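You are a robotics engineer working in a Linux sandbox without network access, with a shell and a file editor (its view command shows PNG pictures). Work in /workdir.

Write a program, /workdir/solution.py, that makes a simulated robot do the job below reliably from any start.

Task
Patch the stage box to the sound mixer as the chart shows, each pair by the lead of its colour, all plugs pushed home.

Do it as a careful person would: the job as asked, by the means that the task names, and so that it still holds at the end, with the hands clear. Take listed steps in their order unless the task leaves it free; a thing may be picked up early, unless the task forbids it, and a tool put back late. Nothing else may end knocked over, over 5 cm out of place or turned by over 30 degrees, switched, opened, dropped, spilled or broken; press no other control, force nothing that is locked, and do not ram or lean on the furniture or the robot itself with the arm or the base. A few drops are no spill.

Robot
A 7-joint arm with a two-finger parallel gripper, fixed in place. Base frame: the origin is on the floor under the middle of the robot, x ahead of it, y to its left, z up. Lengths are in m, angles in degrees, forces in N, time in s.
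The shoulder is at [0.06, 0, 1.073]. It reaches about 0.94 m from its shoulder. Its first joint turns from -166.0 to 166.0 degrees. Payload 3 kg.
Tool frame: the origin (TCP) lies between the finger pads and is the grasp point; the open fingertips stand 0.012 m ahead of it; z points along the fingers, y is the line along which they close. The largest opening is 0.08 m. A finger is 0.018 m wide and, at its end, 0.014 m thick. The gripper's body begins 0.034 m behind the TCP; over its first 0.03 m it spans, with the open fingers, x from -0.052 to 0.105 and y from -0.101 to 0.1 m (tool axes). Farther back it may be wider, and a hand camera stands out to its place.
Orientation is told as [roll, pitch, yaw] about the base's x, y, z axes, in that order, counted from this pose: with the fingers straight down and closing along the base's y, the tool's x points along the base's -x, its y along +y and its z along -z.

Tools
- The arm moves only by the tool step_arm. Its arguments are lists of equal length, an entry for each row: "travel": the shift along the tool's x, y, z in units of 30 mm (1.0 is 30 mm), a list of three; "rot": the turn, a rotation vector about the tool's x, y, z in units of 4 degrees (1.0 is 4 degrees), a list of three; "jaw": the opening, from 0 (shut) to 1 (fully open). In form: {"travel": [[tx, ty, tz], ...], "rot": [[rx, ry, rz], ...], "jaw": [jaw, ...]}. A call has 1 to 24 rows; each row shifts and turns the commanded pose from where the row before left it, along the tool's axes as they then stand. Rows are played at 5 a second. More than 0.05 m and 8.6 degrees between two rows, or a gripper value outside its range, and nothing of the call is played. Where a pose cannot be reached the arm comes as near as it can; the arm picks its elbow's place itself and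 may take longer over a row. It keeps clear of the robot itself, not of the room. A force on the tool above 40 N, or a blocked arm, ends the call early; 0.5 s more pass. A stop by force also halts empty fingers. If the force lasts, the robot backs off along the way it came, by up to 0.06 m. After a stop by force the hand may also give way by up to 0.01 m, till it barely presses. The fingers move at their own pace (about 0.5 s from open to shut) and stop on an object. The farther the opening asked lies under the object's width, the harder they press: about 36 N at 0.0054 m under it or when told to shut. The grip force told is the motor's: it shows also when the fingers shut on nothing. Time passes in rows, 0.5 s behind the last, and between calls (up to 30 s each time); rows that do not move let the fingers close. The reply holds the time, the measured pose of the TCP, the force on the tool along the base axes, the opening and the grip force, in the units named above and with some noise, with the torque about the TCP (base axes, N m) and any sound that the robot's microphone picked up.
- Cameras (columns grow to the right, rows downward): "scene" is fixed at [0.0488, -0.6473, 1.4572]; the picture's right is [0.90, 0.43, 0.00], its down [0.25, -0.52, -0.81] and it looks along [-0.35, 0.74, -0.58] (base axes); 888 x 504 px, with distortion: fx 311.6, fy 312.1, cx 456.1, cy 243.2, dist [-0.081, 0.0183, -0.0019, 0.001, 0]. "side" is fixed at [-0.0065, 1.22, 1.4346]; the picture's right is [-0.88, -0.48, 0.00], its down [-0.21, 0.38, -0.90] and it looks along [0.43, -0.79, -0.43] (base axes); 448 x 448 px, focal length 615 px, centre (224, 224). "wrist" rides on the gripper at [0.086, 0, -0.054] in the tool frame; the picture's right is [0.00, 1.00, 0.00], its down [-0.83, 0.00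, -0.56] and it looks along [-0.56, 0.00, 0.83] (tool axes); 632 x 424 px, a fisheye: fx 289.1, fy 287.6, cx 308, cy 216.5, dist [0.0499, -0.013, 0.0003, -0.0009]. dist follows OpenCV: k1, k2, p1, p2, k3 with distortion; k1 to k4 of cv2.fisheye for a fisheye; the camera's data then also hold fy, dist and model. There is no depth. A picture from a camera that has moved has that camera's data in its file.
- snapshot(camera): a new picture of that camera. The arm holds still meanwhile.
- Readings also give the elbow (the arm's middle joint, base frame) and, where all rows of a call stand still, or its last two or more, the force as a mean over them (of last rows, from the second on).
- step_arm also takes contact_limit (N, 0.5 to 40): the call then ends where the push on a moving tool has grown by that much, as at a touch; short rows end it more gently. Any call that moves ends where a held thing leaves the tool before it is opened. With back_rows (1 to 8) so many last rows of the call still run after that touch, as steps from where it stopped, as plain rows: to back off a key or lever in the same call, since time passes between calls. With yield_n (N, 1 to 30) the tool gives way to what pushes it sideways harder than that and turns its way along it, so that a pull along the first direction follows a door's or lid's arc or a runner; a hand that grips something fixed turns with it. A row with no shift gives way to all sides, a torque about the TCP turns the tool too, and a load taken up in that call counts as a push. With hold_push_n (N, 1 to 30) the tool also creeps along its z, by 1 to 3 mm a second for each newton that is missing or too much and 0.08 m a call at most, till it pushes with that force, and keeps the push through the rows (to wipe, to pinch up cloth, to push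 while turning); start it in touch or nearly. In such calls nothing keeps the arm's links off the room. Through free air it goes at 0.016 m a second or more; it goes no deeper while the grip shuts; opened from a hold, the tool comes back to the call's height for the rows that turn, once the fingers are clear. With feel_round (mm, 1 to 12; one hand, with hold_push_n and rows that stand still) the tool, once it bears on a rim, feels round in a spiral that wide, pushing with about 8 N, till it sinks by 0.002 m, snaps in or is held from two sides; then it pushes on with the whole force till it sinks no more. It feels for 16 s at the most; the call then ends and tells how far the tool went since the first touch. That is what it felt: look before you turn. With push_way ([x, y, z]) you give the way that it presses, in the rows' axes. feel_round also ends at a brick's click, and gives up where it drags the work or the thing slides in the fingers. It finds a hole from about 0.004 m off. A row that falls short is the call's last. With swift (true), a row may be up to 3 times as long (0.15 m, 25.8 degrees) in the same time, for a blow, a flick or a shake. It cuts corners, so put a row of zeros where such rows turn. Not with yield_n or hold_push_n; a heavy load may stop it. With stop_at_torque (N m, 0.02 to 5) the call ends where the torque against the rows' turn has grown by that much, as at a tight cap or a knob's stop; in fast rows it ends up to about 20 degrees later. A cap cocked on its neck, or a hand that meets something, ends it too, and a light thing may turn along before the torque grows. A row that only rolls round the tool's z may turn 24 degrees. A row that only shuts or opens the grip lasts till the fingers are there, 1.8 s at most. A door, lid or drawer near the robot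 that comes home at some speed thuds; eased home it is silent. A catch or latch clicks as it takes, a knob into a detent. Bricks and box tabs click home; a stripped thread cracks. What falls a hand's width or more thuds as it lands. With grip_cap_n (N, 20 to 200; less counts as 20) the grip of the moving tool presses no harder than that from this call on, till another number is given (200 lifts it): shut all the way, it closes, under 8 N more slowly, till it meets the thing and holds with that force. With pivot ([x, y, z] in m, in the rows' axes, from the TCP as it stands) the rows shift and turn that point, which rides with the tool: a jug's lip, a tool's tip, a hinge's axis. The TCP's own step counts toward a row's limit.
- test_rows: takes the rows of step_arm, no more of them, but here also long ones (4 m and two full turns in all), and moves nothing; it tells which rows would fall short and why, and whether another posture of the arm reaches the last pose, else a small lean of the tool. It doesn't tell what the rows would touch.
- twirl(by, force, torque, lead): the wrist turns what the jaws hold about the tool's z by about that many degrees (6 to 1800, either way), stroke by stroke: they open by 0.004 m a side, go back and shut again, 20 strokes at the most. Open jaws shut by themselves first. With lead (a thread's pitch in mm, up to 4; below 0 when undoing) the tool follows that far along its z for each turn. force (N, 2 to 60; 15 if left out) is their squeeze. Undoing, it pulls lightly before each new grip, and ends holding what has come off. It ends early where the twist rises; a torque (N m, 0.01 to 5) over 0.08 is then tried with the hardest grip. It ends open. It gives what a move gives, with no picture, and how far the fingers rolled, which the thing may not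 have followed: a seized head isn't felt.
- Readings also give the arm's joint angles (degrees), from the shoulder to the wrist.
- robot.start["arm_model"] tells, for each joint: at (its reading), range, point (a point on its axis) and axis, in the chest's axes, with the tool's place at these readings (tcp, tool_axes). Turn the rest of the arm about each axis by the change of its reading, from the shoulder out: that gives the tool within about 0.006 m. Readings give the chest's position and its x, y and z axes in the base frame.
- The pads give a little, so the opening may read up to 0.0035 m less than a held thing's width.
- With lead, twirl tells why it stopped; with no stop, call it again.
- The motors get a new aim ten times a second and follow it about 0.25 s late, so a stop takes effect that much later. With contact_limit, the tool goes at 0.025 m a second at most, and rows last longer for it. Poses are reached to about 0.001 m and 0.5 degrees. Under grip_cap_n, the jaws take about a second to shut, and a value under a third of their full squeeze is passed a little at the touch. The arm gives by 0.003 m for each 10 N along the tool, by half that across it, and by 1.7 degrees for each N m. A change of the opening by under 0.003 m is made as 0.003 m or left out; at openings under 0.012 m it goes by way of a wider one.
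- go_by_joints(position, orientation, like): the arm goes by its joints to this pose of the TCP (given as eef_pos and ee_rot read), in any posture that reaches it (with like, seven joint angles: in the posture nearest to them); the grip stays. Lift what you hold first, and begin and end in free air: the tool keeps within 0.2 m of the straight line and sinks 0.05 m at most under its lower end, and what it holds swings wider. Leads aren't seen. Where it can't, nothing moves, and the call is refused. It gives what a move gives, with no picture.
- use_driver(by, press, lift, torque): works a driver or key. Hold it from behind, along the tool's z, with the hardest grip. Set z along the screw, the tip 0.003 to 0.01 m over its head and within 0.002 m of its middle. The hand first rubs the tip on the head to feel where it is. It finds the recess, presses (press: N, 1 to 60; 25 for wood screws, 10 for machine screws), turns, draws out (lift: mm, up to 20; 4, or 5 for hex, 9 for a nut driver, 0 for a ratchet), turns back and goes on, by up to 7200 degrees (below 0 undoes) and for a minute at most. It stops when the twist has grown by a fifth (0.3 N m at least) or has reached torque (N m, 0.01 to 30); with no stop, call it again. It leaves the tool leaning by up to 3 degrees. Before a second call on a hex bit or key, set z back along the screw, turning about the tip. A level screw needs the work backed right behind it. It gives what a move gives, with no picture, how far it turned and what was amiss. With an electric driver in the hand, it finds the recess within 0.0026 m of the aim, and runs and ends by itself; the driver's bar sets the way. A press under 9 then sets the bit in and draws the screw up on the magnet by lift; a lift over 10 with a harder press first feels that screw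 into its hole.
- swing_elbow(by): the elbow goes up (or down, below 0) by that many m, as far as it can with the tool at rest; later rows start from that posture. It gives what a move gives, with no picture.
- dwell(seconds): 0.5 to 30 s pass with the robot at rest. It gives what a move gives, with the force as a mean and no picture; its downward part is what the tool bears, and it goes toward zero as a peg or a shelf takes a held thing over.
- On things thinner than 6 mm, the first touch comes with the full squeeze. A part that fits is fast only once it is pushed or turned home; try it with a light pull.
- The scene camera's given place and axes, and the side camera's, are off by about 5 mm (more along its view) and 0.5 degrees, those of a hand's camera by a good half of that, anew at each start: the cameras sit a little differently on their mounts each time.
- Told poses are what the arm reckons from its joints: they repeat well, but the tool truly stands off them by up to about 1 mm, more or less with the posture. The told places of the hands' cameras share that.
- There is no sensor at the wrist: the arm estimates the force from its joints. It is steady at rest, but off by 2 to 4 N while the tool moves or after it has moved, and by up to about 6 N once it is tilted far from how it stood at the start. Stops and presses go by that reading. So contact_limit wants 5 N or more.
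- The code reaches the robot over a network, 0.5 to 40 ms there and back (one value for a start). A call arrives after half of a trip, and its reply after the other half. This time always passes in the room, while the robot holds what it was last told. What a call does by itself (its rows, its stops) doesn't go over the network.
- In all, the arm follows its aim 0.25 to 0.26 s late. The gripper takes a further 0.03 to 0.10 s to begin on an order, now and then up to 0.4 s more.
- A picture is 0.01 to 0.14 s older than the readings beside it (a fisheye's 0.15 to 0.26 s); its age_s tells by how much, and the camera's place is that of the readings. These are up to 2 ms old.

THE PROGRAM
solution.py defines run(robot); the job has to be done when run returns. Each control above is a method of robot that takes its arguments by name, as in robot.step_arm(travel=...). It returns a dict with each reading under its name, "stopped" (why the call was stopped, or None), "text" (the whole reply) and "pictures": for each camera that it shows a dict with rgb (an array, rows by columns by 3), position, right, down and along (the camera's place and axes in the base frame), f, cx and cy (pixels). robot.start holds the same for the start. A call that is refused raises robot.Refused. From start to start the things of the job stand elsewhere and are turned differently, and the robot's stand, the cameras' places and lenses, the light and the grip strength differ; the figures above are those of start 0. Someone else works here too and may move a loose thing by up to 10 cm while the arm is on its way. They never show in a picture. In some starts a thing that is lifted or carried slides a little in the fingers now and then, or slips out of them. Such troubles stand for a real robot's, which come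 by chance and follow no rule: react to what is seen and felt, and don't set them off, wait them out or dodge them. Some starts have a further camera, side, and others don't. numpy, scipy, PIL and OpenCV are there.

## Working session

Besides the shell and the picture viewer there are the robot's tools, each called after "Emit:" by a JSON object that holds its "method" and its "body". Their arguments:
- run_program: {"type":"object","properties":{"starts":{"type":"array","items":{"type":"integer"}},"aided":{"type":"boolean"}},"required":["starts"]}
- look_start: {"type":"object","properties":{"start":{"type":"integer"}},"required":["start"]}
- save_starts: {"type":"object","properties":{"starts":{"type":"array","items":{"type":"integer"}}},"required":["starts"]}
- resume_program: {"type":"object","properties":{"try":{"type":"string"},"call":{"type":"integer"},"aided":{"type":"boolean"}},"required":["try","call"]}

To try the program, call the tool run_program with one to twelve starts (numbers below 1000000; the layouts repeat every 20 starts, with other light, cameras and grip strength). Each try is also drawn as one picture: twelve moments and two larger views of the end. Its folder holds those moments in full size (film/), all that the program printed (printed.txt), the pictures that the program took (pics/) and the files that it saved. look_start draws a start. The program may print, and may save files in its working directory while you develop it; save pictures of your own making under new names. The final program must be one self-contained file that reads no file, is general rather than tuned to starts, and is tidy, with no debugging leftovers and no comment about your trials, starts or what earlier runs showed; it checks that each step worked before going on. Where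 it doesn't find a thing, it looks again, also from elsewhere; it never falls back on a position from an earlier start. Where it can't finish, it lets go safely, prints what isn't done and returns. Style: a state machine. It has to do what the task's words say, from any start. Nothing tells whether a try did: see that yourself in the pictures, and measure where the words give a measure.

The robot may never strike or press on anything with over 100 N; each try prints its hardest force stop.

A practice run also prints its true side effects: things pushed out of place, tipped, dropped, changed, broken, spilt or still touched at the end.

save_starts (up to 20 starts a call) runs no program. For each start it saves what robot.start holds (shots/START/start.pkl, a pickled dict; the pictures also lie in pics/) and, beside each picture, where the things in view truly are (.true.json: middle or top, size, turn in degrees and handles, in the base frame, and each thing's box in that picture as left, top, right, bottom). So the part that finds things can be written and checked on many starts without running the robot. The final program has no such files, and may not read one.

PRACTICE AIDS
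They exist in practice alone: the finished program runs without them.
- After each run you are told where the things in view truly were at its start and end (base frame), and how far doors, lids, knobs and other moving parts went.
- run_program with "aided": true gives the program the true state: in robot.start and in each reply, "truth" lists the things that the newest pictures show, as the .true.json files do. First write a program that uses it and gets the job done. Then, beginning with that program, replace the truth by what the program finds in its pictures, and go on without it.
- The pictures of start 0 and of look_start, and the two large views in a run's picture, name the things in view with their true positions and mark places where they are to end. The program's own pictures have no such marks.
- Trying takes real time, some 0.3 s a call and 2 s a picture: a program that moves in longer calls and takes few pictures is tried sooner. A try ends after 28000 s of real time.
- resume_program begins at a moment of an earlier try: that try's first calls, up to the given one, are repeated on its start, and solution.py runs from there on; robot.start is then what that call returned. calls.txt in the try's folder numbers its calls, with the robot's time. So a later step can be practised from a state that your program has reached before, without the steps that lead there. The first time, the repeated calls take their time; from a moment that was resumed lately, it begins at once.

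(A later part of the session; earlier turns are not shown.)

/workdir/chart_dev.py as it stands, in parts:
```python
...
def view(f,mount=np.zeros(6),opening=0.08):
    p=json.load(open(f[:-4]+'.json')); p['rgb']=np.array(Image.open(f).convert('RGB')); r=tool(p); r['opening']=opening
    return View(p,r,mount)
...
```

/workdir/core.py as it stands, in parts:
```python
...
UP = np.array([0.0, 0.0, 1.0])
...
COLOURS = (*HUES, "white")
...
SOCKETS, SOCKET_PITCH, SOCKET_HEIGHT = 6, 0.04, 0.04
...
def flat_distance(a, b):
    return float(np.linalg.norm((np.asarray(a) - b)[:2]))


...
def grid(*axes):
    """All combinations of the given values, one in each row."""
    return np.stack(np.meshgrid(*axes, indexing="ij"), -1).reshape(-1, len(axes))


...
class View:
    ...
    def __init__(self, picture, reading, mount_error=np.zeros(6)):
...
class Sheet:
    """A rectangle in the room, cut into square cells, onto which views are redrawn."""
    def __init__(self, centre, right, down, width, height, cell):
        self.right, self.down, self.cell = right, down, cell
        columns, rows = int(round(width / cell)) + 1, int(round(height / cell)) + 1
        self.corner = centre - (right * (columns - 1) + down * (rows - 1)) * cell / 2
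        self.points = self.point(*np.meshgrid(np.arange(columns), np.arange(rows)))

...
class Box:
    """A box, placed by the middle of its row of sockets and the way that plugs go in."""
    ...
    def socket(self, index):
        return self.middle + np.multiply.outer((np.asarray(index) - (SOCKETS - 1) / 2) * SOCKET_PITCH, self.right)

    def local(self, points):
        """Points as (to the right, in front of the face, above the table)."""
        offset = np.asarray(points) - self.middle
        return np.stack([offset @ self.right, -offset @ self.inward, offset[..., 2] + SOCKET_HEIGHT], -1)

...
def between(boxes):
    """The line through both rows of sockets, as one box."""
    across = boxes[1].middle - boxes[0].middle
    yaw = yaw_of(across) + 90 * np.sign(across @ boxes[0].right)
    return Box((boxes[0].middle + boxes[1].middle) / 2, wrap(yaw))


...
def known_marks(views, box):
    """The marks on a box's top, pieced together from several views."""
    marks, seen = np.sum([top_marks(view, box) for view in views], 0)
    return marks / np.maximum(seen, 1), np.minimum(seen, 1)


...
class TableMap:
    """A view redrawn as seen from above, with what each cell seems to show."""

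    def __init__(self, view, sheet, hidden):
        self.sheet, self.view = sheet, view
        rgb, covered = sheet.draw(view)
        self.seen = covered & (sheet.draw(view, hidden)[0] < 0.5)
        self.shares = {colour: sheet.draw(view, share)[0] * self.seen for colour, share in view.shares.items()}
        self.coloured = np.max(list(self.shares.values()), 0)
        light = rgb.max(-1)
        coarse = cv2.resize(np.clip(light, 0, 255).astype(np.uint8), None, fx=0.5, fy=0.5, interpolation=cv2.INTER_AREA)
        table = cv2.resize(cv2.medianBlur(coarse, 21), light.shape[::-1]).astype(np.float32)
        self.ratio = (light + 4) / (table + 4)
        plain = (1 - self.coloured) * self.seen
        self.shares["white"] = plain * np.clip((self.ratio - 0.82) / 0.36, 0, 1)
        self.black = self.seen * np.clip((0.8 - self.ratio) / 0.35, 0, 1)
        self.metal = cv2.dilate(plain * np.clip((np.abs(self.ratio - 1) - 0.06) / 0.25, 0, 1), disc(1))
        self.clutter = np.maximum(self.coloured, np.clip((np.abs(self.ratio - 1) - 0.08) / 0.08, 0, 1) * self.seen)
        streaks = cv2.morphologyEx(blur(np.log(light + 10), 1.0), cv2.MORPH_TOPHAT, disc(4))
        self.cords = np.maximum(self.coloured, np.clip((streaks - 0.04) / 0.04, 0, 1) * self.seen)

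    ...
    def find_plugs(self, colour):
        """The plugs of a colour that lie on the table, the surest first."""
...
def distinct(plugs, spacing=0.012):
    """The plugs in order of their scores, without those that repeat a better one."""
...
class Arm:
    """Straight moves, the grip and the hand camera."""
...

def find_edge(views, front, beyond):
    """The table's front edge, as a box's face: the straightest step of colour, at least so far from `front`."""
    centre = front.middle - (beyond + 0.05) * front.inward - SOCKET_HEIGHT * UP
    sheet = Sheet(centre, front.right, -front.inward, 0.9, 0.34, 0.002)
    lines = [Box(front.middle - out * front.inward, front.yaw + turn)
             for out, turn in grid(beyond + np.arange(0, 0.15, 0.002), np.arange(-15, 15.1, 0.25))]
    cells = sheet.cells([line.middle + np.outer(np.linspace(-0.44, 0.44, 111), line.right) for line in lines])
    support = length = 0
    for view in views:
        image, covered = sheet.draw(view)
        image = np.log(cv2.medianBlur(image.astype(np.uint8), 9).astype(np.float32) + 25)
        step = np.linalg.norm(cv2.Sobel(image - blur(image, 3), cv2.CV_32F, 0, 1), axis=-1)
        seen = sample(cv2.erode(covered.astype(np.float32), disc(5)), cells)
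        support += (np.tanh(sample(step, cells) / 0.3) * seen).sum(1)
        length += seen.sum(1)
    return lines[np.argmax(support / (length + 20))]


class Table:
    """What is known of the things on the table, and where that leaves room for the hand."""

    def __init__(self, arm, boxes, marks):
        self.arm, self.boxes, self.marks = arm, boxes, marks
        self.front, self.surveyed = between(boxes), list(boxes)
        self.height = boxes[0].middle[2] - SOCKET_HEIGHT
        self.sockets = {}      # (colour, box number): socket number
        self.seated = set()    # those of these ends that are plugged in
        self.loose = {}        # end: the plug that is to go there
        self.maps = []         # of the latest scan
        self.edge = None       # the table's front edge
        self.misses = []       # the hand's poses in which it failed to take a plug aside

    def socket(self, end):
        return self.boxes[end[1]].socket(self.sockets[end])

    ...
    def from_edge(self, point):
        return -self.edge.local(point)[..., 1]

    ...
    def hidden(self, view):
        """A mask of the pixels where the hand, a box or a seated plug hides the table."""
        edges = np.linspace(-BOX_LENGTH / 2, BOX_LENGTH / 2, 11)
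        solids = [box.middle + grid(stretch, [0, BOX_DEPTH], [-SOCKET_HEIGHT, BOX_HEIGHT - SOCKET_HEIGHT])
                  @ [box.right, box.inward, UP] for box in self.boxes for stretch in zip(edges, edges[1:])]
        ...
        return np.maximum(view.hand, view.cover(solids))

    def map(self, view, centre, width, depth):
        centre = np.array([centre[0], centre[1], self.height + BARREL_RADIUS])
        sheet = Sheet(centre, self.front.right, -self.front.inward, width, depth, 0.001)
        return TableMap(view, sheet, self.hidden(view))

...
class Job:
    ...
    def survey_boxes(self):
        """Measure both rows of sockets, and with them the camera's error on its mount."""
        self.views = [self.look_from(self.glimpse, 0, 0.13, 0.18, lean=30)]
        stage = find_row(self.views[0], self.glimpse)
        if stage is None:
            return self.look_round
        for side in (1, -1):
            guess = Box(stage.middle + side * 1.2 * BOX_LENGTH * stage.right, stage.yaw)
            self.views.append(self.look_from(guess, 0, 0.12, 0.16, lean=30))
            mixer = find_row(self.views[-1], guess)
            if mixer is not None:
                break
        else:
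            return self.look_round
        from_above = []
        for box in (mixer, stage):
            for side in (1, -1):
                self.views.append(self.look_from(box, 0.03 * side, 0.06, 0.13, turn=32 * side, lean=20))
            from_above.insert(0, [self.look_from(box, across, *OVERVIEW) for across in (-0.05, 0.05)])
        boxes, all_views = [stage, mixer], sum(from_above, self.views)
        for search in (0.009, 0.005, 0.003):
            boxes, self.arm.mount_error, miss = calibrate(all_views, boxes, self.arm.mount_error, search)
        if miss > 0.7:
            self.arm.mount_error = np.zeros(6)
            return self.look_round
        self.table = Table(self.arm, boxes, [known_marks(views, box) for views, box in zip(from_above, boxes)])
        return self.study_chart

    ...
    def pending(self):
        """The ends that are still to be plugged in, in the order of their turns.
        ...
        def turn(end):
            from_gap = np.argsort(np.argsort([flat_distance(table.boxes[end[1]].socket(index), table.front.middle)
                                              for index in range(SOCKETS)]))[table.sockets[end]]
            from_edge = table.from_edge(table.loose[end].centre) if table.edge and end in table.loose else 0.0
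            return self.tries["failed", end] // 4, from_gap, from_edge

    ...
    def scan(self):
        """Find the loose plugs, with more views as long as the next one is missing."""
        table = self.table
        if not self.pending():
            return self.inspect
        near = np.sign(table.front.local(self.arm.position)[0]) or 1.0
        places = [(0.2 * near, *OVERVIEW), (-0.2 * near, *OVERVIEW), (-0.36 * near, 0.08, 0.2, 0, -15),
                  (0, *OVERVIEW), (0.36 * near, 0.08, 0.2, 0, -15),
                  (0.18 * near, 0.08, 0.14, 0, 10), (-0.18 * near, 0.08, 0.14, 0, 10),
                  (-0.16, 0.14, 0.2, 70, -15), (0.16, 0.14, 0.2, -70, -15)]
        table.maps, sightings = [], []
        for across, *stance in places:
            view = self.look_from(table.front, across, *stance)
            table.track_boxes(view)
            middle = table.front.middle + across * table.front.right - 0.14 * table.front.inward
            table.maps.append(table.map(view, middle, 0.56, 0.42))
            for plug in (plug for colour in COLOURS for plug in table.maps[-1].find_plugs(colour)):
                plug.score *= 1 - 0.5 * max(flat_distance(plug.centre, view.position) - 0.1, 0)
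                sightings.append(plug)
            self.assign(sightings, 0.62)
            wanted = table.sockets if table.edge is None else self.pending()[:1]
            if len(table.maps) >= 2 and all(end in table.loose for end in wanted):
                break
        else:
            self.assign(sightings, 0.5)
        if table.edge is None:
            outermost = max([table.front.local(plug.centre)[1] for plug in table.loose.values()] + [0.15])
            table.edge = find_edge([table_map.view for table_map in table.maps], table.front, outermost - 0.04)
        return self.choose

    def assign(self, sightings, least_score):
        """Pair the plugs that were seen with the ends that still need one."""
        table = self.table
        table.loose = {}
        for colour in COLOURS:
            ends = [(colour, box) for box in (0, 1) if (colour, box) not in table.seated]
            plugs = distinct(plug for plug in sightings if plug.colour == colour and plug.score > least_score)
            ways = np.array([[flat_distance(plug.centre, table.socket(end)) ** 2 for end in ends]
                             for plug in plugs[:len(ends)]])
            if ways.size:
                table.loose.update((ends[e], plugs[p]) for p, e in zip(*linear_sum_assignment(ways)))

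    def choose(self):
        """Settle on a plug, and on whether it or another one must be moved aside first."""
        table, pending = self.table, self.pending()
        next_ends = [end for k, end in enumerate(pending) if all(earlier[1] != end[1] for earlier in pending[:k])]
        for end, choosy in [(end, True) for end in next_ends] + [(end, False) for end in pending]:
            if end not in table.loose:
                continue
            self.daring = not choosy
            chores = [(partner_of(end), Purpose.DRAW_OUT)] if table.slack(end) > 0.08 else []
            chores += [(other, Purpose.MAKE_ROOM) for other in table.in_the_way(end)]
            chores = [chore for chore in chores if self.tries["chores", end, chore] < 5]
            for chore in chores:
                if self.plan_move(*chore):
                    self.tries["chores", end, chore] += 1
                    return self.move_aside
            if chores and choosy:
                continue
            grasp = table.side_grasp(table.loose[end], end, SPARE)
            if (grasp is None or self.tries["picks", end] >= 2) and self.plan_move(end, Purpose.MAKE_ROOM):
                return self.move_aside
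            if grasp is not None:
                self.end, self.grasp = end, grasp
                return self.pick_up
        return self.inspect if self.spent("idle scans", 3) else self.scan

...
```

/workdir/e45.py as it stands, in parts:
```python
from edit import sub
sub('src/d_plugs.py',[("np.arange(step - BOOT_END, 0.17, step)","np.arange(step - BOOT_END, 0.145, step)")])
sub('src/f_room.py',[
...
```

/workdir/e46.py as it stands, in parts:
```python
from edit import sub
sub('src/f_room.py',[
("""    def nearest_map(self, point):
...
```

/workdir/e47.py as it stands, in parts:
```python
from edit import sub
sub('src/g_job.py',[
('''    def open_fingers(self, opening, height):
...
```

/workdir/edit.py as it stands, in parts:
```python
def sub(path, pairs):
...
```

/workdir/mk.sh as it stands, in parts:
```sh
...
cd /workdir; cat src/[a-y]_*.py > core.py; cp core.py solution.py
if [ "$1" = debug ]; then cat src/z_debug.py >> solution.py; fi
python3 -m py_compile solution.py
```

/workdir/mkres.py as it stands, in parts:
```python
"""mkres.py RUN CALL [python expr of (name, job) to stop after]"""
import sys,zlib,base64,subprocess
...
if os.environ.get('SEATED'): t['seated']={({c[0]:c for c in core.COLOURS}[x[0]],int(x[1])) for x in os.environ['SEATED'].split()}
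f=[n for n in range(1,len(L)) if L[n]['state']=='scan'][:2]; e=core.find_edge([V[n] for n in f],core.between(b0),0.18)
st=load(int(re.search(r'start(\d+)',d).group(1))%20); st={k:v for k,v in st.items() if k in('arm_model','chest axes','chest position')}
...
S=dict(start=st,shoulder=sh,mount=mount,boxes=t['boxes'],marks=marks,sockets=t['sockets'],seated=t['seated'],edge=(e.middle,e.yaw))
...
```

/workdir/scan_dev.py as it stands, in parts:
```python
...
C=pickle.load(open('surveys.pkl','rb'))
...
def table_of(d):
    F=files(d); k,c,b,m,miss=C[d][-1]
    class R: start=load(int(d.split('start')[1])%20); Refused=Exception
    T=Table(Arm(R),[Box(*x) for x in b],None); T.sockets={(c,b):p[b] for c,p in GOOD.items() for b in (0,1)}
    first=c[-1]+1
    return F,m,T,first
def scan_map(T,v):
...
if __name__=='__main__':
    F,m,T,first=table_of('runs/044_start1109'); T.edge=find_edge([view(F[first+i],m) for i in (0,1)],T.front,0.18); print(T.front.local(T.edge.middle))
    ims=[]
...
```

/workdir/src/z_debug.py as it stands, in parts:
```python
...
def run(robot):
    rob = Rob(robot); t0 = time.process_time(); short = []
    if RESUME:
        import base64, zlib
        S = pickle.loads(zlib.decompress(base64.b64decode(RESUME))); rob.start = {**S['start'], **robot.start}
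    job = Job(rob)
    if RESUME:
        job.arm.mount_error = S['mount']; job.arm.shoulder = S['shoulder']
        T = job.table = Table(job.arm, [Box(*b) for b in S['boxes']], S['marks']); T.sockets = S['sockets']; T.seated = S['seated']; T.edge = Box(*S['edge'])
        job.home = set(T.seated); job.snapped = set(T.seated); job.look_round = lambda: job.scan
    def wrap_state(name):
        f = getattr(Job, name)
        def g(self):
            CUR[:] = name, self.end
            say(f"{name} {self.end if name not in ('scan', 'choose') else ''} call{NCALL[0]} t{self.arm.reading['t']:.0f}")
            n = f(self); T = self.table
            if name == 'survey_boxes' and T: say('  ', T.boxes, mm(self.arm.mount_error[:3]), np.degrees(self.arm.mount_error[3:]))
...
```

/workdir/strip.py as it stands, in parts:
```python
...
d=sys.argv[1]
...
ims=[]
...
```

View /workdir/view/a.png

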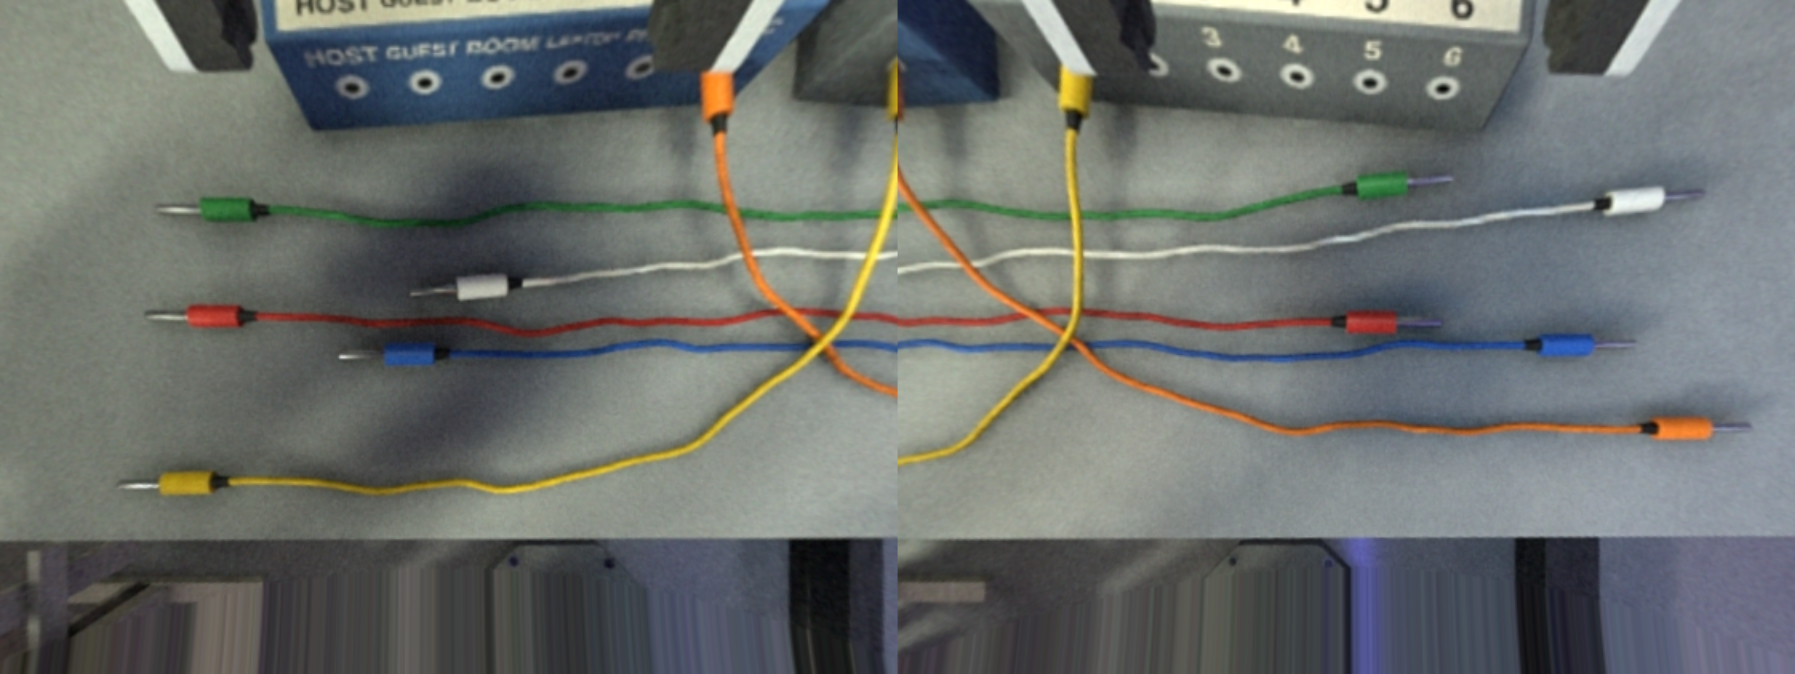

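```bash
cd /workdir && export OMP_NUM_THREADS=1; cat > t44.py <<'EOF'
from scan_dev import *
from multiprocessing import Pool
def one(d):
    F,m,T,first=table_of(d); V=[view(F[first+i],m) for i in (0,1)]
    out=[]
    for b in (0.12,0.18):
        e=find_edge(V,T.front,b); out+=[round(T.front.local(e.middle)[1]*1000),round(e.yaw,1)]
    T.edge=e; P=[]
    for v in V:
        M=scan_map(T,v)
        P+=[(c,round(p.score,2),*np.round(T.front.local(p.centre)[:2]*1000).astype(int).tolist(),round(T.from_edge(p.centre)*1000)) for c in COLOURS for p in M.find_plugs(c) if p.score>0.5]
    return int(d.split('start')[1]),out,P
if __name__=='__main__':
    cv2.setNumThreads(1)
    with Pool(2) as P: R=P.map(one,[d for d,v in C.items() if v])
    for l in range(20): print(l,[r[1][:2] if r[1][:2]==r[1][2:] else r[1] for r in R if r[0]%20==l])
    odd=[(r[0],)+p for r in R for p in r[2] if p[4]<20 or abs(p[2])>440]
    print(len(odd)); print(sorted(odd,key=lambda p:-p[2])[:25]); print('inside',sorted([p for p in odd if p[5]>0],key=lambda p:-p[2])[:30]); print('coloured',[p for p in odd if p[1]!='white'][:20])
EOF
time python3 t44.py | sed 's/np.float64//g'
```

```text
0 [[260, (0.0)], [262, (0.1)], [262, (-0.1)], [260, (0.0)], [262, (0.0)]]
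1 [[258, (45.1)], [260, (45.0)], [258, (45.2)], [258, (45.2)]]
2 [[246, (45.0)], [246, (44.9)], [246, (44.9)], [246, (45.0)]]
3 [[248, (45.0)], [246, (45.0)], [246, (45.0)], [246, (45.1)], [246, (45.0)]]
4 [[236, (45.1)], [238, (45.1)], [236, (45.1)], [238, (45.1)]]
5 [[254, (45.0)], [254, (45.0)], [254, (45.0)], [254, (45.2)]]
6 [[252, (44.9)], [252, (45.1)], [252, (44.9)], [252, (45.2)]]
7 [[264, (45.1)], [264, (45.1)], [264, (44.8)], [264, (45.0)], [264, (45.0)], [264, (44.8)], [264, (45.0)]]
8 [[260, (45.2)], [260, (45.2)], [260, (45.1)]]
9 [[268, (45.1)], [268, (44.9)], [268, (45.1)]]
10 [[250, (45.0)], [248, (44.8)]]
11 [[254, (45.0)], [254, (44.8)], [256, (45.0)]]
12 [[252, (0.0)], [252, (-0.0)], [252, (0.1)]]
13 [[260, (45.1)], [260, (44.9)]]
14 [[260, (45.1)], [262, (45.0)], [260, (44.9)], [262, (44.9)], [260, (45.0)], [260, (45.0)], [262, (45.0)]]
15 [[252, (44.9)], [252, (45.1)], [252, (44.8)], [252, (44.8)], [252, (44.8)], [252, (45.1)], [252, (45.1)], [252, (45.1)]]
16 [[260, (45.2)], [260, (45.3)], [260, (45.2)]]
17 [[258, (45.2)], [260, (44.9)]]
18 [[248, (45.0)], [248, (44.9)], [248, (44.9)], [248, (45.3)]]
19 [[254, (45.0)]]
273
[(213, 'yellow', 0.98, 444, 120, 126), (204, 'yellow', 0.98, 442, 178, 39), (1013, 'yellow', 0.97, 444, 121, 127), (1044, 'yellow', 0.97, 441, 179, 37), (202, 'white', 0.91, 38, 276, -28), (1005, 'white', 0.82, 34, 279, -21), (1010, 'white', 0.8, 351, 252, -17), (1003, 'white', 0.77, 349, 228, -18), (212, 'white', 0.76, -113, 283, -34), (1109, 'white', 0.75, -375, 297, -28), (205, 'white', 0.74, -472, 278, -73), (210, 'white', 0.74, 354, 252, -18), (1019, 'white', 0.74, 347, 258, -17), (1043, 'white', 0.74, 351, 226, -17), (318, 'white', 0.74, 348, 265, -17), (212, 'white', 0.73, -137, 263, -15), (1002, 'white', 0.73, 54, 273, -24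), (1044, 'white', 0.73, 347, 241, -20), (1055, 'white', 0.73, 44, 279, -24), (1104, 'white', 0.73, 344, 241, -18), (212, 'white', 0.72, 34, 278, -25), (1011, 'white', 0.72, 344, 261, -16), (1047, 'white', 0.72, 340, 264, -16), (1101, 'white', 0.72, -134, 275, -22), (202, 'white', 0.71, 35, 303, -54)]
inside [(213, 'yellow', 0.98, 444, 120, 126), (204, 'yellow', 0.98, 442, 178, 39), (1013, 'yellow', 0.97, 444, 121, 127), (1044, 'yellow', 0.97, 441, 179, 37), (1023, 'white', 0.55, 318, 196, 16), (1042, 'white', 0.55, 308, 248, 15), (206, 'white', 0.53, 301, 259, 13), (1102, 'white', 0.53, 307, 248, 16), (203, 'white', 0.52, 317, 197, 17), (212, 'white', 0.52, 314, 248, 14), (1012, 'white', 0.51, 325, 247, 15), (1020, 'white', 0.51, 313, 243, 14), (1018, 'white', 0.51, 319, 233, 17), (1041, 'white', 0.51, -138, 238, 15), (202, 'white', 0.5, 305, 247, 16), (1001, 'white', 0.5, -156, 250, 4), (1018, 'white', 0.5, 320, 233, 17), (1106, 'white', 0.5, 301, 259, 11)]
coloured [(213, 'yellow', 0.98, 444, 120, 126), (204, 'yellow', 0.98, 442, 178, 39), (1013, 'yellow', 0.97, 444, 121, 127), (1044, 'yellow', 0.97, 441, 179, 37)]
real	0m47.588s
user	1m29.170s
sys	0m2.577s
```

```bash
cd /workdir && export OMP_NUM_THREADS=1; cat > e51.py <<'EOF'
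from edit import sub
sub('src/d_plugs.py',[
("    def __init__(self, view, sheet, hidden):","    def __init__(self, view, sheet, hidden, on_table):"),
("self.seen = covered & (sheet","self.seen = covered & on_table & (sheet"),
])
sub('src/f_room.py',[
('''def find_edge(views, front, beyond):
    """The table's front edge, as a box's face: the straightest step of colour, at least so far from `front`."""
    centre = front.middle - (beyond + 0.05) * front.inward - SOCKET_HEIGHT * UP
    sheet = Sheet(centre, front.right, -front.inward, 0.9, 0.34, 0.002)
''','''def find_edge(views, front):
    """The table's front edge, as a box's face: the straightest step of colour before `front`."""
    centre = front.middle - 0.25 * front.inward - SOCKET_HEIGHT * UP
    sheet = Sheet(centre, front.right, -front.inward, 0.9, 0.4, 0.002)
'''),
("grid(beyond + np.arange(0, 0.15, 0.002), np.arange","grid(np.arange(0.14, 0.36, 0.002), np.arange"),
('''    def __init__(self, arm, boxes, marks):
        self.arm, self.boxes, self.marks = arm, boxes, marks
        self.front, self.surveyed = between(boxes), list(boxes)
''','''    def __init__(self, arm, boxes, marks, edge):
        self.arm, self.boxes, self.marks, self.edge = arm, boxes, marks, edge
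        self.front, self.surveyed = between(boxes), list(boxes)
'''),
("        self.edge = None       # the table's front edge\n",""),
("TableMap(view, sheet, self.hidden(view))","TableMap(view, sheet, self.hidden(view), self.from_edge(sheet.points) > 0.002)"),
])
sub('src/g_job.py',[
('''        self.table = Table(self.arm, boxes, [known_marks(views, box) for views, box in zip(from_above, boxes)])
''','''        marks = [known_marks(views, box) for views, box in zip(from_above, boxes)]
        self.table = Table(self.arm, boxes, marks, find_edge(sum(from_above, []), between(boxes)))
'''),
("if table.edge and end in table.loose else","if end in table.loose else"),
('''        table.maps, sightings = [], []
''','''        table.maps, sightings = [], []
        wanted = 1 if table.loose else len(table.sockets)
'''),
('''            wanted = table.sockets if table.edge is None else self.pending()[:1]
            if len(table.maps) >= 2 and all(end in table.loose for end in wanted):
''','''            if len(table.maps) >= 2 and all(end in table.loose for end in self.pending()[:wanted]):
'''),
(("        if table.edge is None:\n            outermost","        return self.choose\n"),""),
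(("    def assign(self","    def choose("),'''    def assign(self, sightings, least_score):
        """Pair the surest of the plugs that were seen with the ends that still need one, each on its own side."""
        table = self.table

        def merit(plug, end):
            across = table.front.local(plug.centre)[0] * table.front.local(table.socket(end))[0] < 0
            return plug.score * (0.75 if across else 1) - 0.05 * flat_distance(plug.centre, table.socket(end)) ** 2

        table.loose = {}
        for colour in COLOURS:
            ends = [(colour, box) for box in (0, 1) if (colour, box) not in table.seated]
            plugs = distinct(plug for plug in sightings if plug.colour == colour and plug.score > least_score)
            merits = np.array([[merit(plug, end) for end in ends] for plug in plugs])
            if merits.size:
                table.loose.update((ends[e], plugs[p]) for p, e in zip(*linear_sum_assignment(-merits)))

'''),
])
sub('src/z_debug.py',[("Table(job.arm, [Box(*b) for b in S['boxes']], S['marks']);","Table(job.arm, [Box(*b) for b in S['boxes']], S['marks'], None);")])
sub('mkres.py',[("core.between(b0),0.18)","core.between(b0))")])
sub('scan_dev.py',[("T=Table(Arm(R),[Box(*x) for x in b],None);","B=[Box(*x) for x in b]; T=Table(Arm(R),B,None,find_edge([view(F[k+i],m) for i in (4,5,8,9)],between(B)));"),("T.edge=find_edge([view(F[first+i],m) for i in (0,1)],T.front,0.18); ","")])
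sub('t44.py',[(("    for b in (0.12","    for v in V"),"    out=[round(T.front.local(T.edge.middle)[1]*1000),round(float(T.edge.yaw),1)]*2; P=[]\n")])
EOF
PYTHONPATH=. python3 e51.py && ./mk.sh && awk 'length>120' core.py; python3 scan_dev.py; python3 t44.py | cut -c1-420; sed -n 1,25p src/b_boxes.py
```

```text
[-1.36180248e-17  2.68000000e-01  4.00000000e-02]
14 [(0.81, 0.77, [379.0, 54.0], 213), (0.5, 0.5, [189.0, 66.0], 201), (0.45, 0.45, [318.0, 166.0], 100), (0.38, 0.38, [321.0, 182.0], 85), (0.36, 0.36, [194.0, 178.0], 89), (0.35, 0.35, [184.0, 113.0], 154)]
15 [(0.96, 0.96, [-179.0, 107.0], 162), (0.45, 0.45, [-213.0, 167.0], 102), (0.43, 0.42, [-321.0, 83.0], 187), (0.43, 0.43, [-201.0, 83.0], 185), (0.43, 0.43, [-235.0, 172.0], 97)]
23 [(0.85, 0.8, [379.0, 54.0], 213), (0.48, 0.48, [187.0, 63.0], 205), (0.42, 0.42, [200.0, 112.0], 156), (0.34, 0.34, [183.0, 182.0], 85), (0.29, 0.29, [232.0, 175.0], 92), (0.26, 0.24, [-51.0, 186.0], 83)]
24 [(0.97, 0.97, [-179.0, 107.0], 162), (0.42, 0.42, [-164.0, 113.0], 156), (0.41, 0.41, [-202.0, 130.0], 139), (0.4, 0.39, [-328.0, 170.0], 100), (0.39, 0.38, [-307.0, 79.0], 190), (0.38, 0.38, [-318.0, 108.0], 162)]
26 [(0.86, 0.81, [379.0, 54.0], 212), (0.53, 0.52, [187.0, 63.0], 204), (0.39, 0.39, [202.0, 109.0], 158), (0.35, 0.33, [371.0, 175.0], 91), (0.35, 0.34, [305.0, 163.0], 104), (0.19, 0.19, [302.0, 208.0], 59)]
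27 [(0.97, 0.97, [-180.0, 107.0], 162), (0.46, 0.46, [-186.0, 161.0], 108), (0.44, 0.44, [-144.0, 169.0], 100), (0.44, 0.43, [-323.0, 106.0], 163), (0.42, 0.42, [-195.0, 84.0], 185), (0.39, 0.39, [-165.0, 115.0], 153)]
32 [(0.99, 0.99, [-179.0, 110.0], 159), (0.49, 0.48, [-322.0, 86.0], 183), (0.42, 0.42, [-186.0, 84.0], 185), (0.42, 0.41, [-323.0, 105.0], 164), (0.32, 0.32, [-166.0, 79.0], 190), (0.29, 0.29, [-216.0, 117.0], 152)]
33 [(0.85, 0.8, [380.0, 54.0], 213), (0.57, 0.57, [188.0, 64.0], 203), (0.4, 0.4, [306.0, 162.0], 104), (0.38, 0.38, [198.0, 109.0], 158), (0.37, 0.35, [380.0, 176.0], 91), (0.29, 0.26, [-2.0, -26.0], 294)]
35 [(0.95, 0.93, [330.0, 183.0], 83), (0.57, 0.51, [498.0, 53.0], 213), (0.5, 0.5, [316.0, 167.0], 100), (0.45, 0.45, [208.0, 70.0], 198), (0.39, 0.35, [-28.0, 3.0], 265), (0.34, 0.34, [220.0, 117.0], 151)]
36 [(0.37, 0.37, [-324.0, 109.0], 161), (0.33, 0.32, [-324.0, 84.0], 185), (0.31, 0.31, [-189.0, 164.0], 105), (0.27, 0.24, [32.0, -30.0], 298), (0.26, 0.26, [-148.0, 76.0], 193), (0.25, 0.25, [-215.0, 57.0], 212)]
0 [[260, 0.0], [262, -0.2], [262, -0.1], [262, 0.0], [262, 0.0]]
1 [[260, 44.9], [258, 45.0], [258, 45.2], [258, 45.0]]
2 [[246, 45.0], [246, 44.9], [246, 44.9], [246, 45.0]]
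3 [[248, 45.0], [246, 45.0], [246, 45.0], [246, 45.1], [248, 45.3]]
4 [[236, 45.1], [236, 45.1], [236, 45.1], [238, 45.1]]
5 [[254, 45.0], [254, 45.0], [254, 45.0], [254, 45.2]]
6 [[252, 45.2], [252, 45.1], [252, 45.1], [252, 45.2]]
7 [[264, 45.1], [264, 45.1], [264, 44.8], [264, 45.0], [264, 45.0], [264, 44.8], [264, 45.0]]
8 [[260, 45.2], [260, 45.2], [260, 45.1]]
9 [[268, 45.1], [268, 45.1], [268, 45.1]]
10 [[248, 45.0], [248, 45.1]]
11 [[256, 45.0], [254, 44.8], [256, 45.0]]
12 [[252, 0.0], [252, -0.0], [252, 0.1]]
13 [[260, 45.1], [260, 45.2]]
14 [[260, 45.1], [262, 45.0], [260, 44.9], [260, 44.9], [260, 45.0], [260, 45.0], [262, 45.2]]
15 [[252, 45.1], [252, 45.1], [252, 45.1], [252, 44.8], [252, 45.1], [252, 45.1], [252, 45.1], [252, 45.1]]
16 [[260, 45.2], [260, 45.3], [260, 45.2]]
17 [[258, 44.9], [260, 44.9]]
18 [[248, 45.0], [248, 44.9], [248, 44.9], [248, 45.3]]
19 [[254, 45.0]]
4
[(213, 'yellow', 0.98, 444, 120, 126), (204, 'yellow', 0.98, 442, 178, 39), (1013, 'yellow', 0.97, 444, 121, 125), (1044, 'yellow', 0.97, 441, 179, 37)]
inside [(213, 'yellow', 0.98, 444, 120, 126), (204, 'yellow', 0.98, 442, 178, 39), (1013, 'yellow', 0.97, 444, 121, 125), (1044, 'yellow', 0.97, 441, 179, 37)]
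coloured [(213, 'yellow', 0.98, 444, 120, 126), (204, 'yellow', 0.98, 442, 178, 39), (1013, 'yellow', 0.97, 444, 121, 125), (1044, 'yellow', 0.97, 441, 179, 37)]
# --------------------------------------------------------------------------
# The boxes
# --------------------------------------------------------------------------

@dataclass
class Box:
    """A box, placed by the middle of its row of sockets and the way that plugs go in."""
    middle: np.ndarray
    yaw: float

    @property
    def inward(self):
        return heading(self.yaw)

    @property
    def right(self):
        return heading(self.yaw - 90)

    def socket(self, index):
        return self.middle + np.multiply.outer((np.asarray(index) - (SOCKETS - 1) / 2) * SOCKET_PITCH, self.right)

    def local(self, points):
        """Points as (to the right, in front of the face, above the table)."""
        offset = np.asarray(points) - self.middle
        return np.stack([offset @ self.right, -offset @ self.inward, offset[..., 2] + SOCKET_HEIGHT], -1)
```

```bash
cd /workdir && grep -v "step_arm$\|snapshot$" runs/044_start1103/calls.txt | head; python3 strip.py 044_start1103 "range(18,42)" 0.5; ls runs/044_start1103/pics | grep png | sed -n 20,46p | tr '\n' ' '
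```

```text
084_wrist.png 087_wrist.png 091_wrist.png 097_wrist.png 101_wrist.png 122_wrist.png 126_wrist.png 130_wrist.png 133_wrist.png 152_wrist.png 155_wrist.png 159_wrist.png 165_wrist.png 168_wrist.png 188_wrist.png 192_wrist.png 195_wrist.png 199_wrist.png 215_wrist.png 219_wrist.png 222_wrist.png 228_wrist.png 231_wrist.png 252_wrist.png 255_wrist.png 275_wrist.png 278_wrist.png 
```

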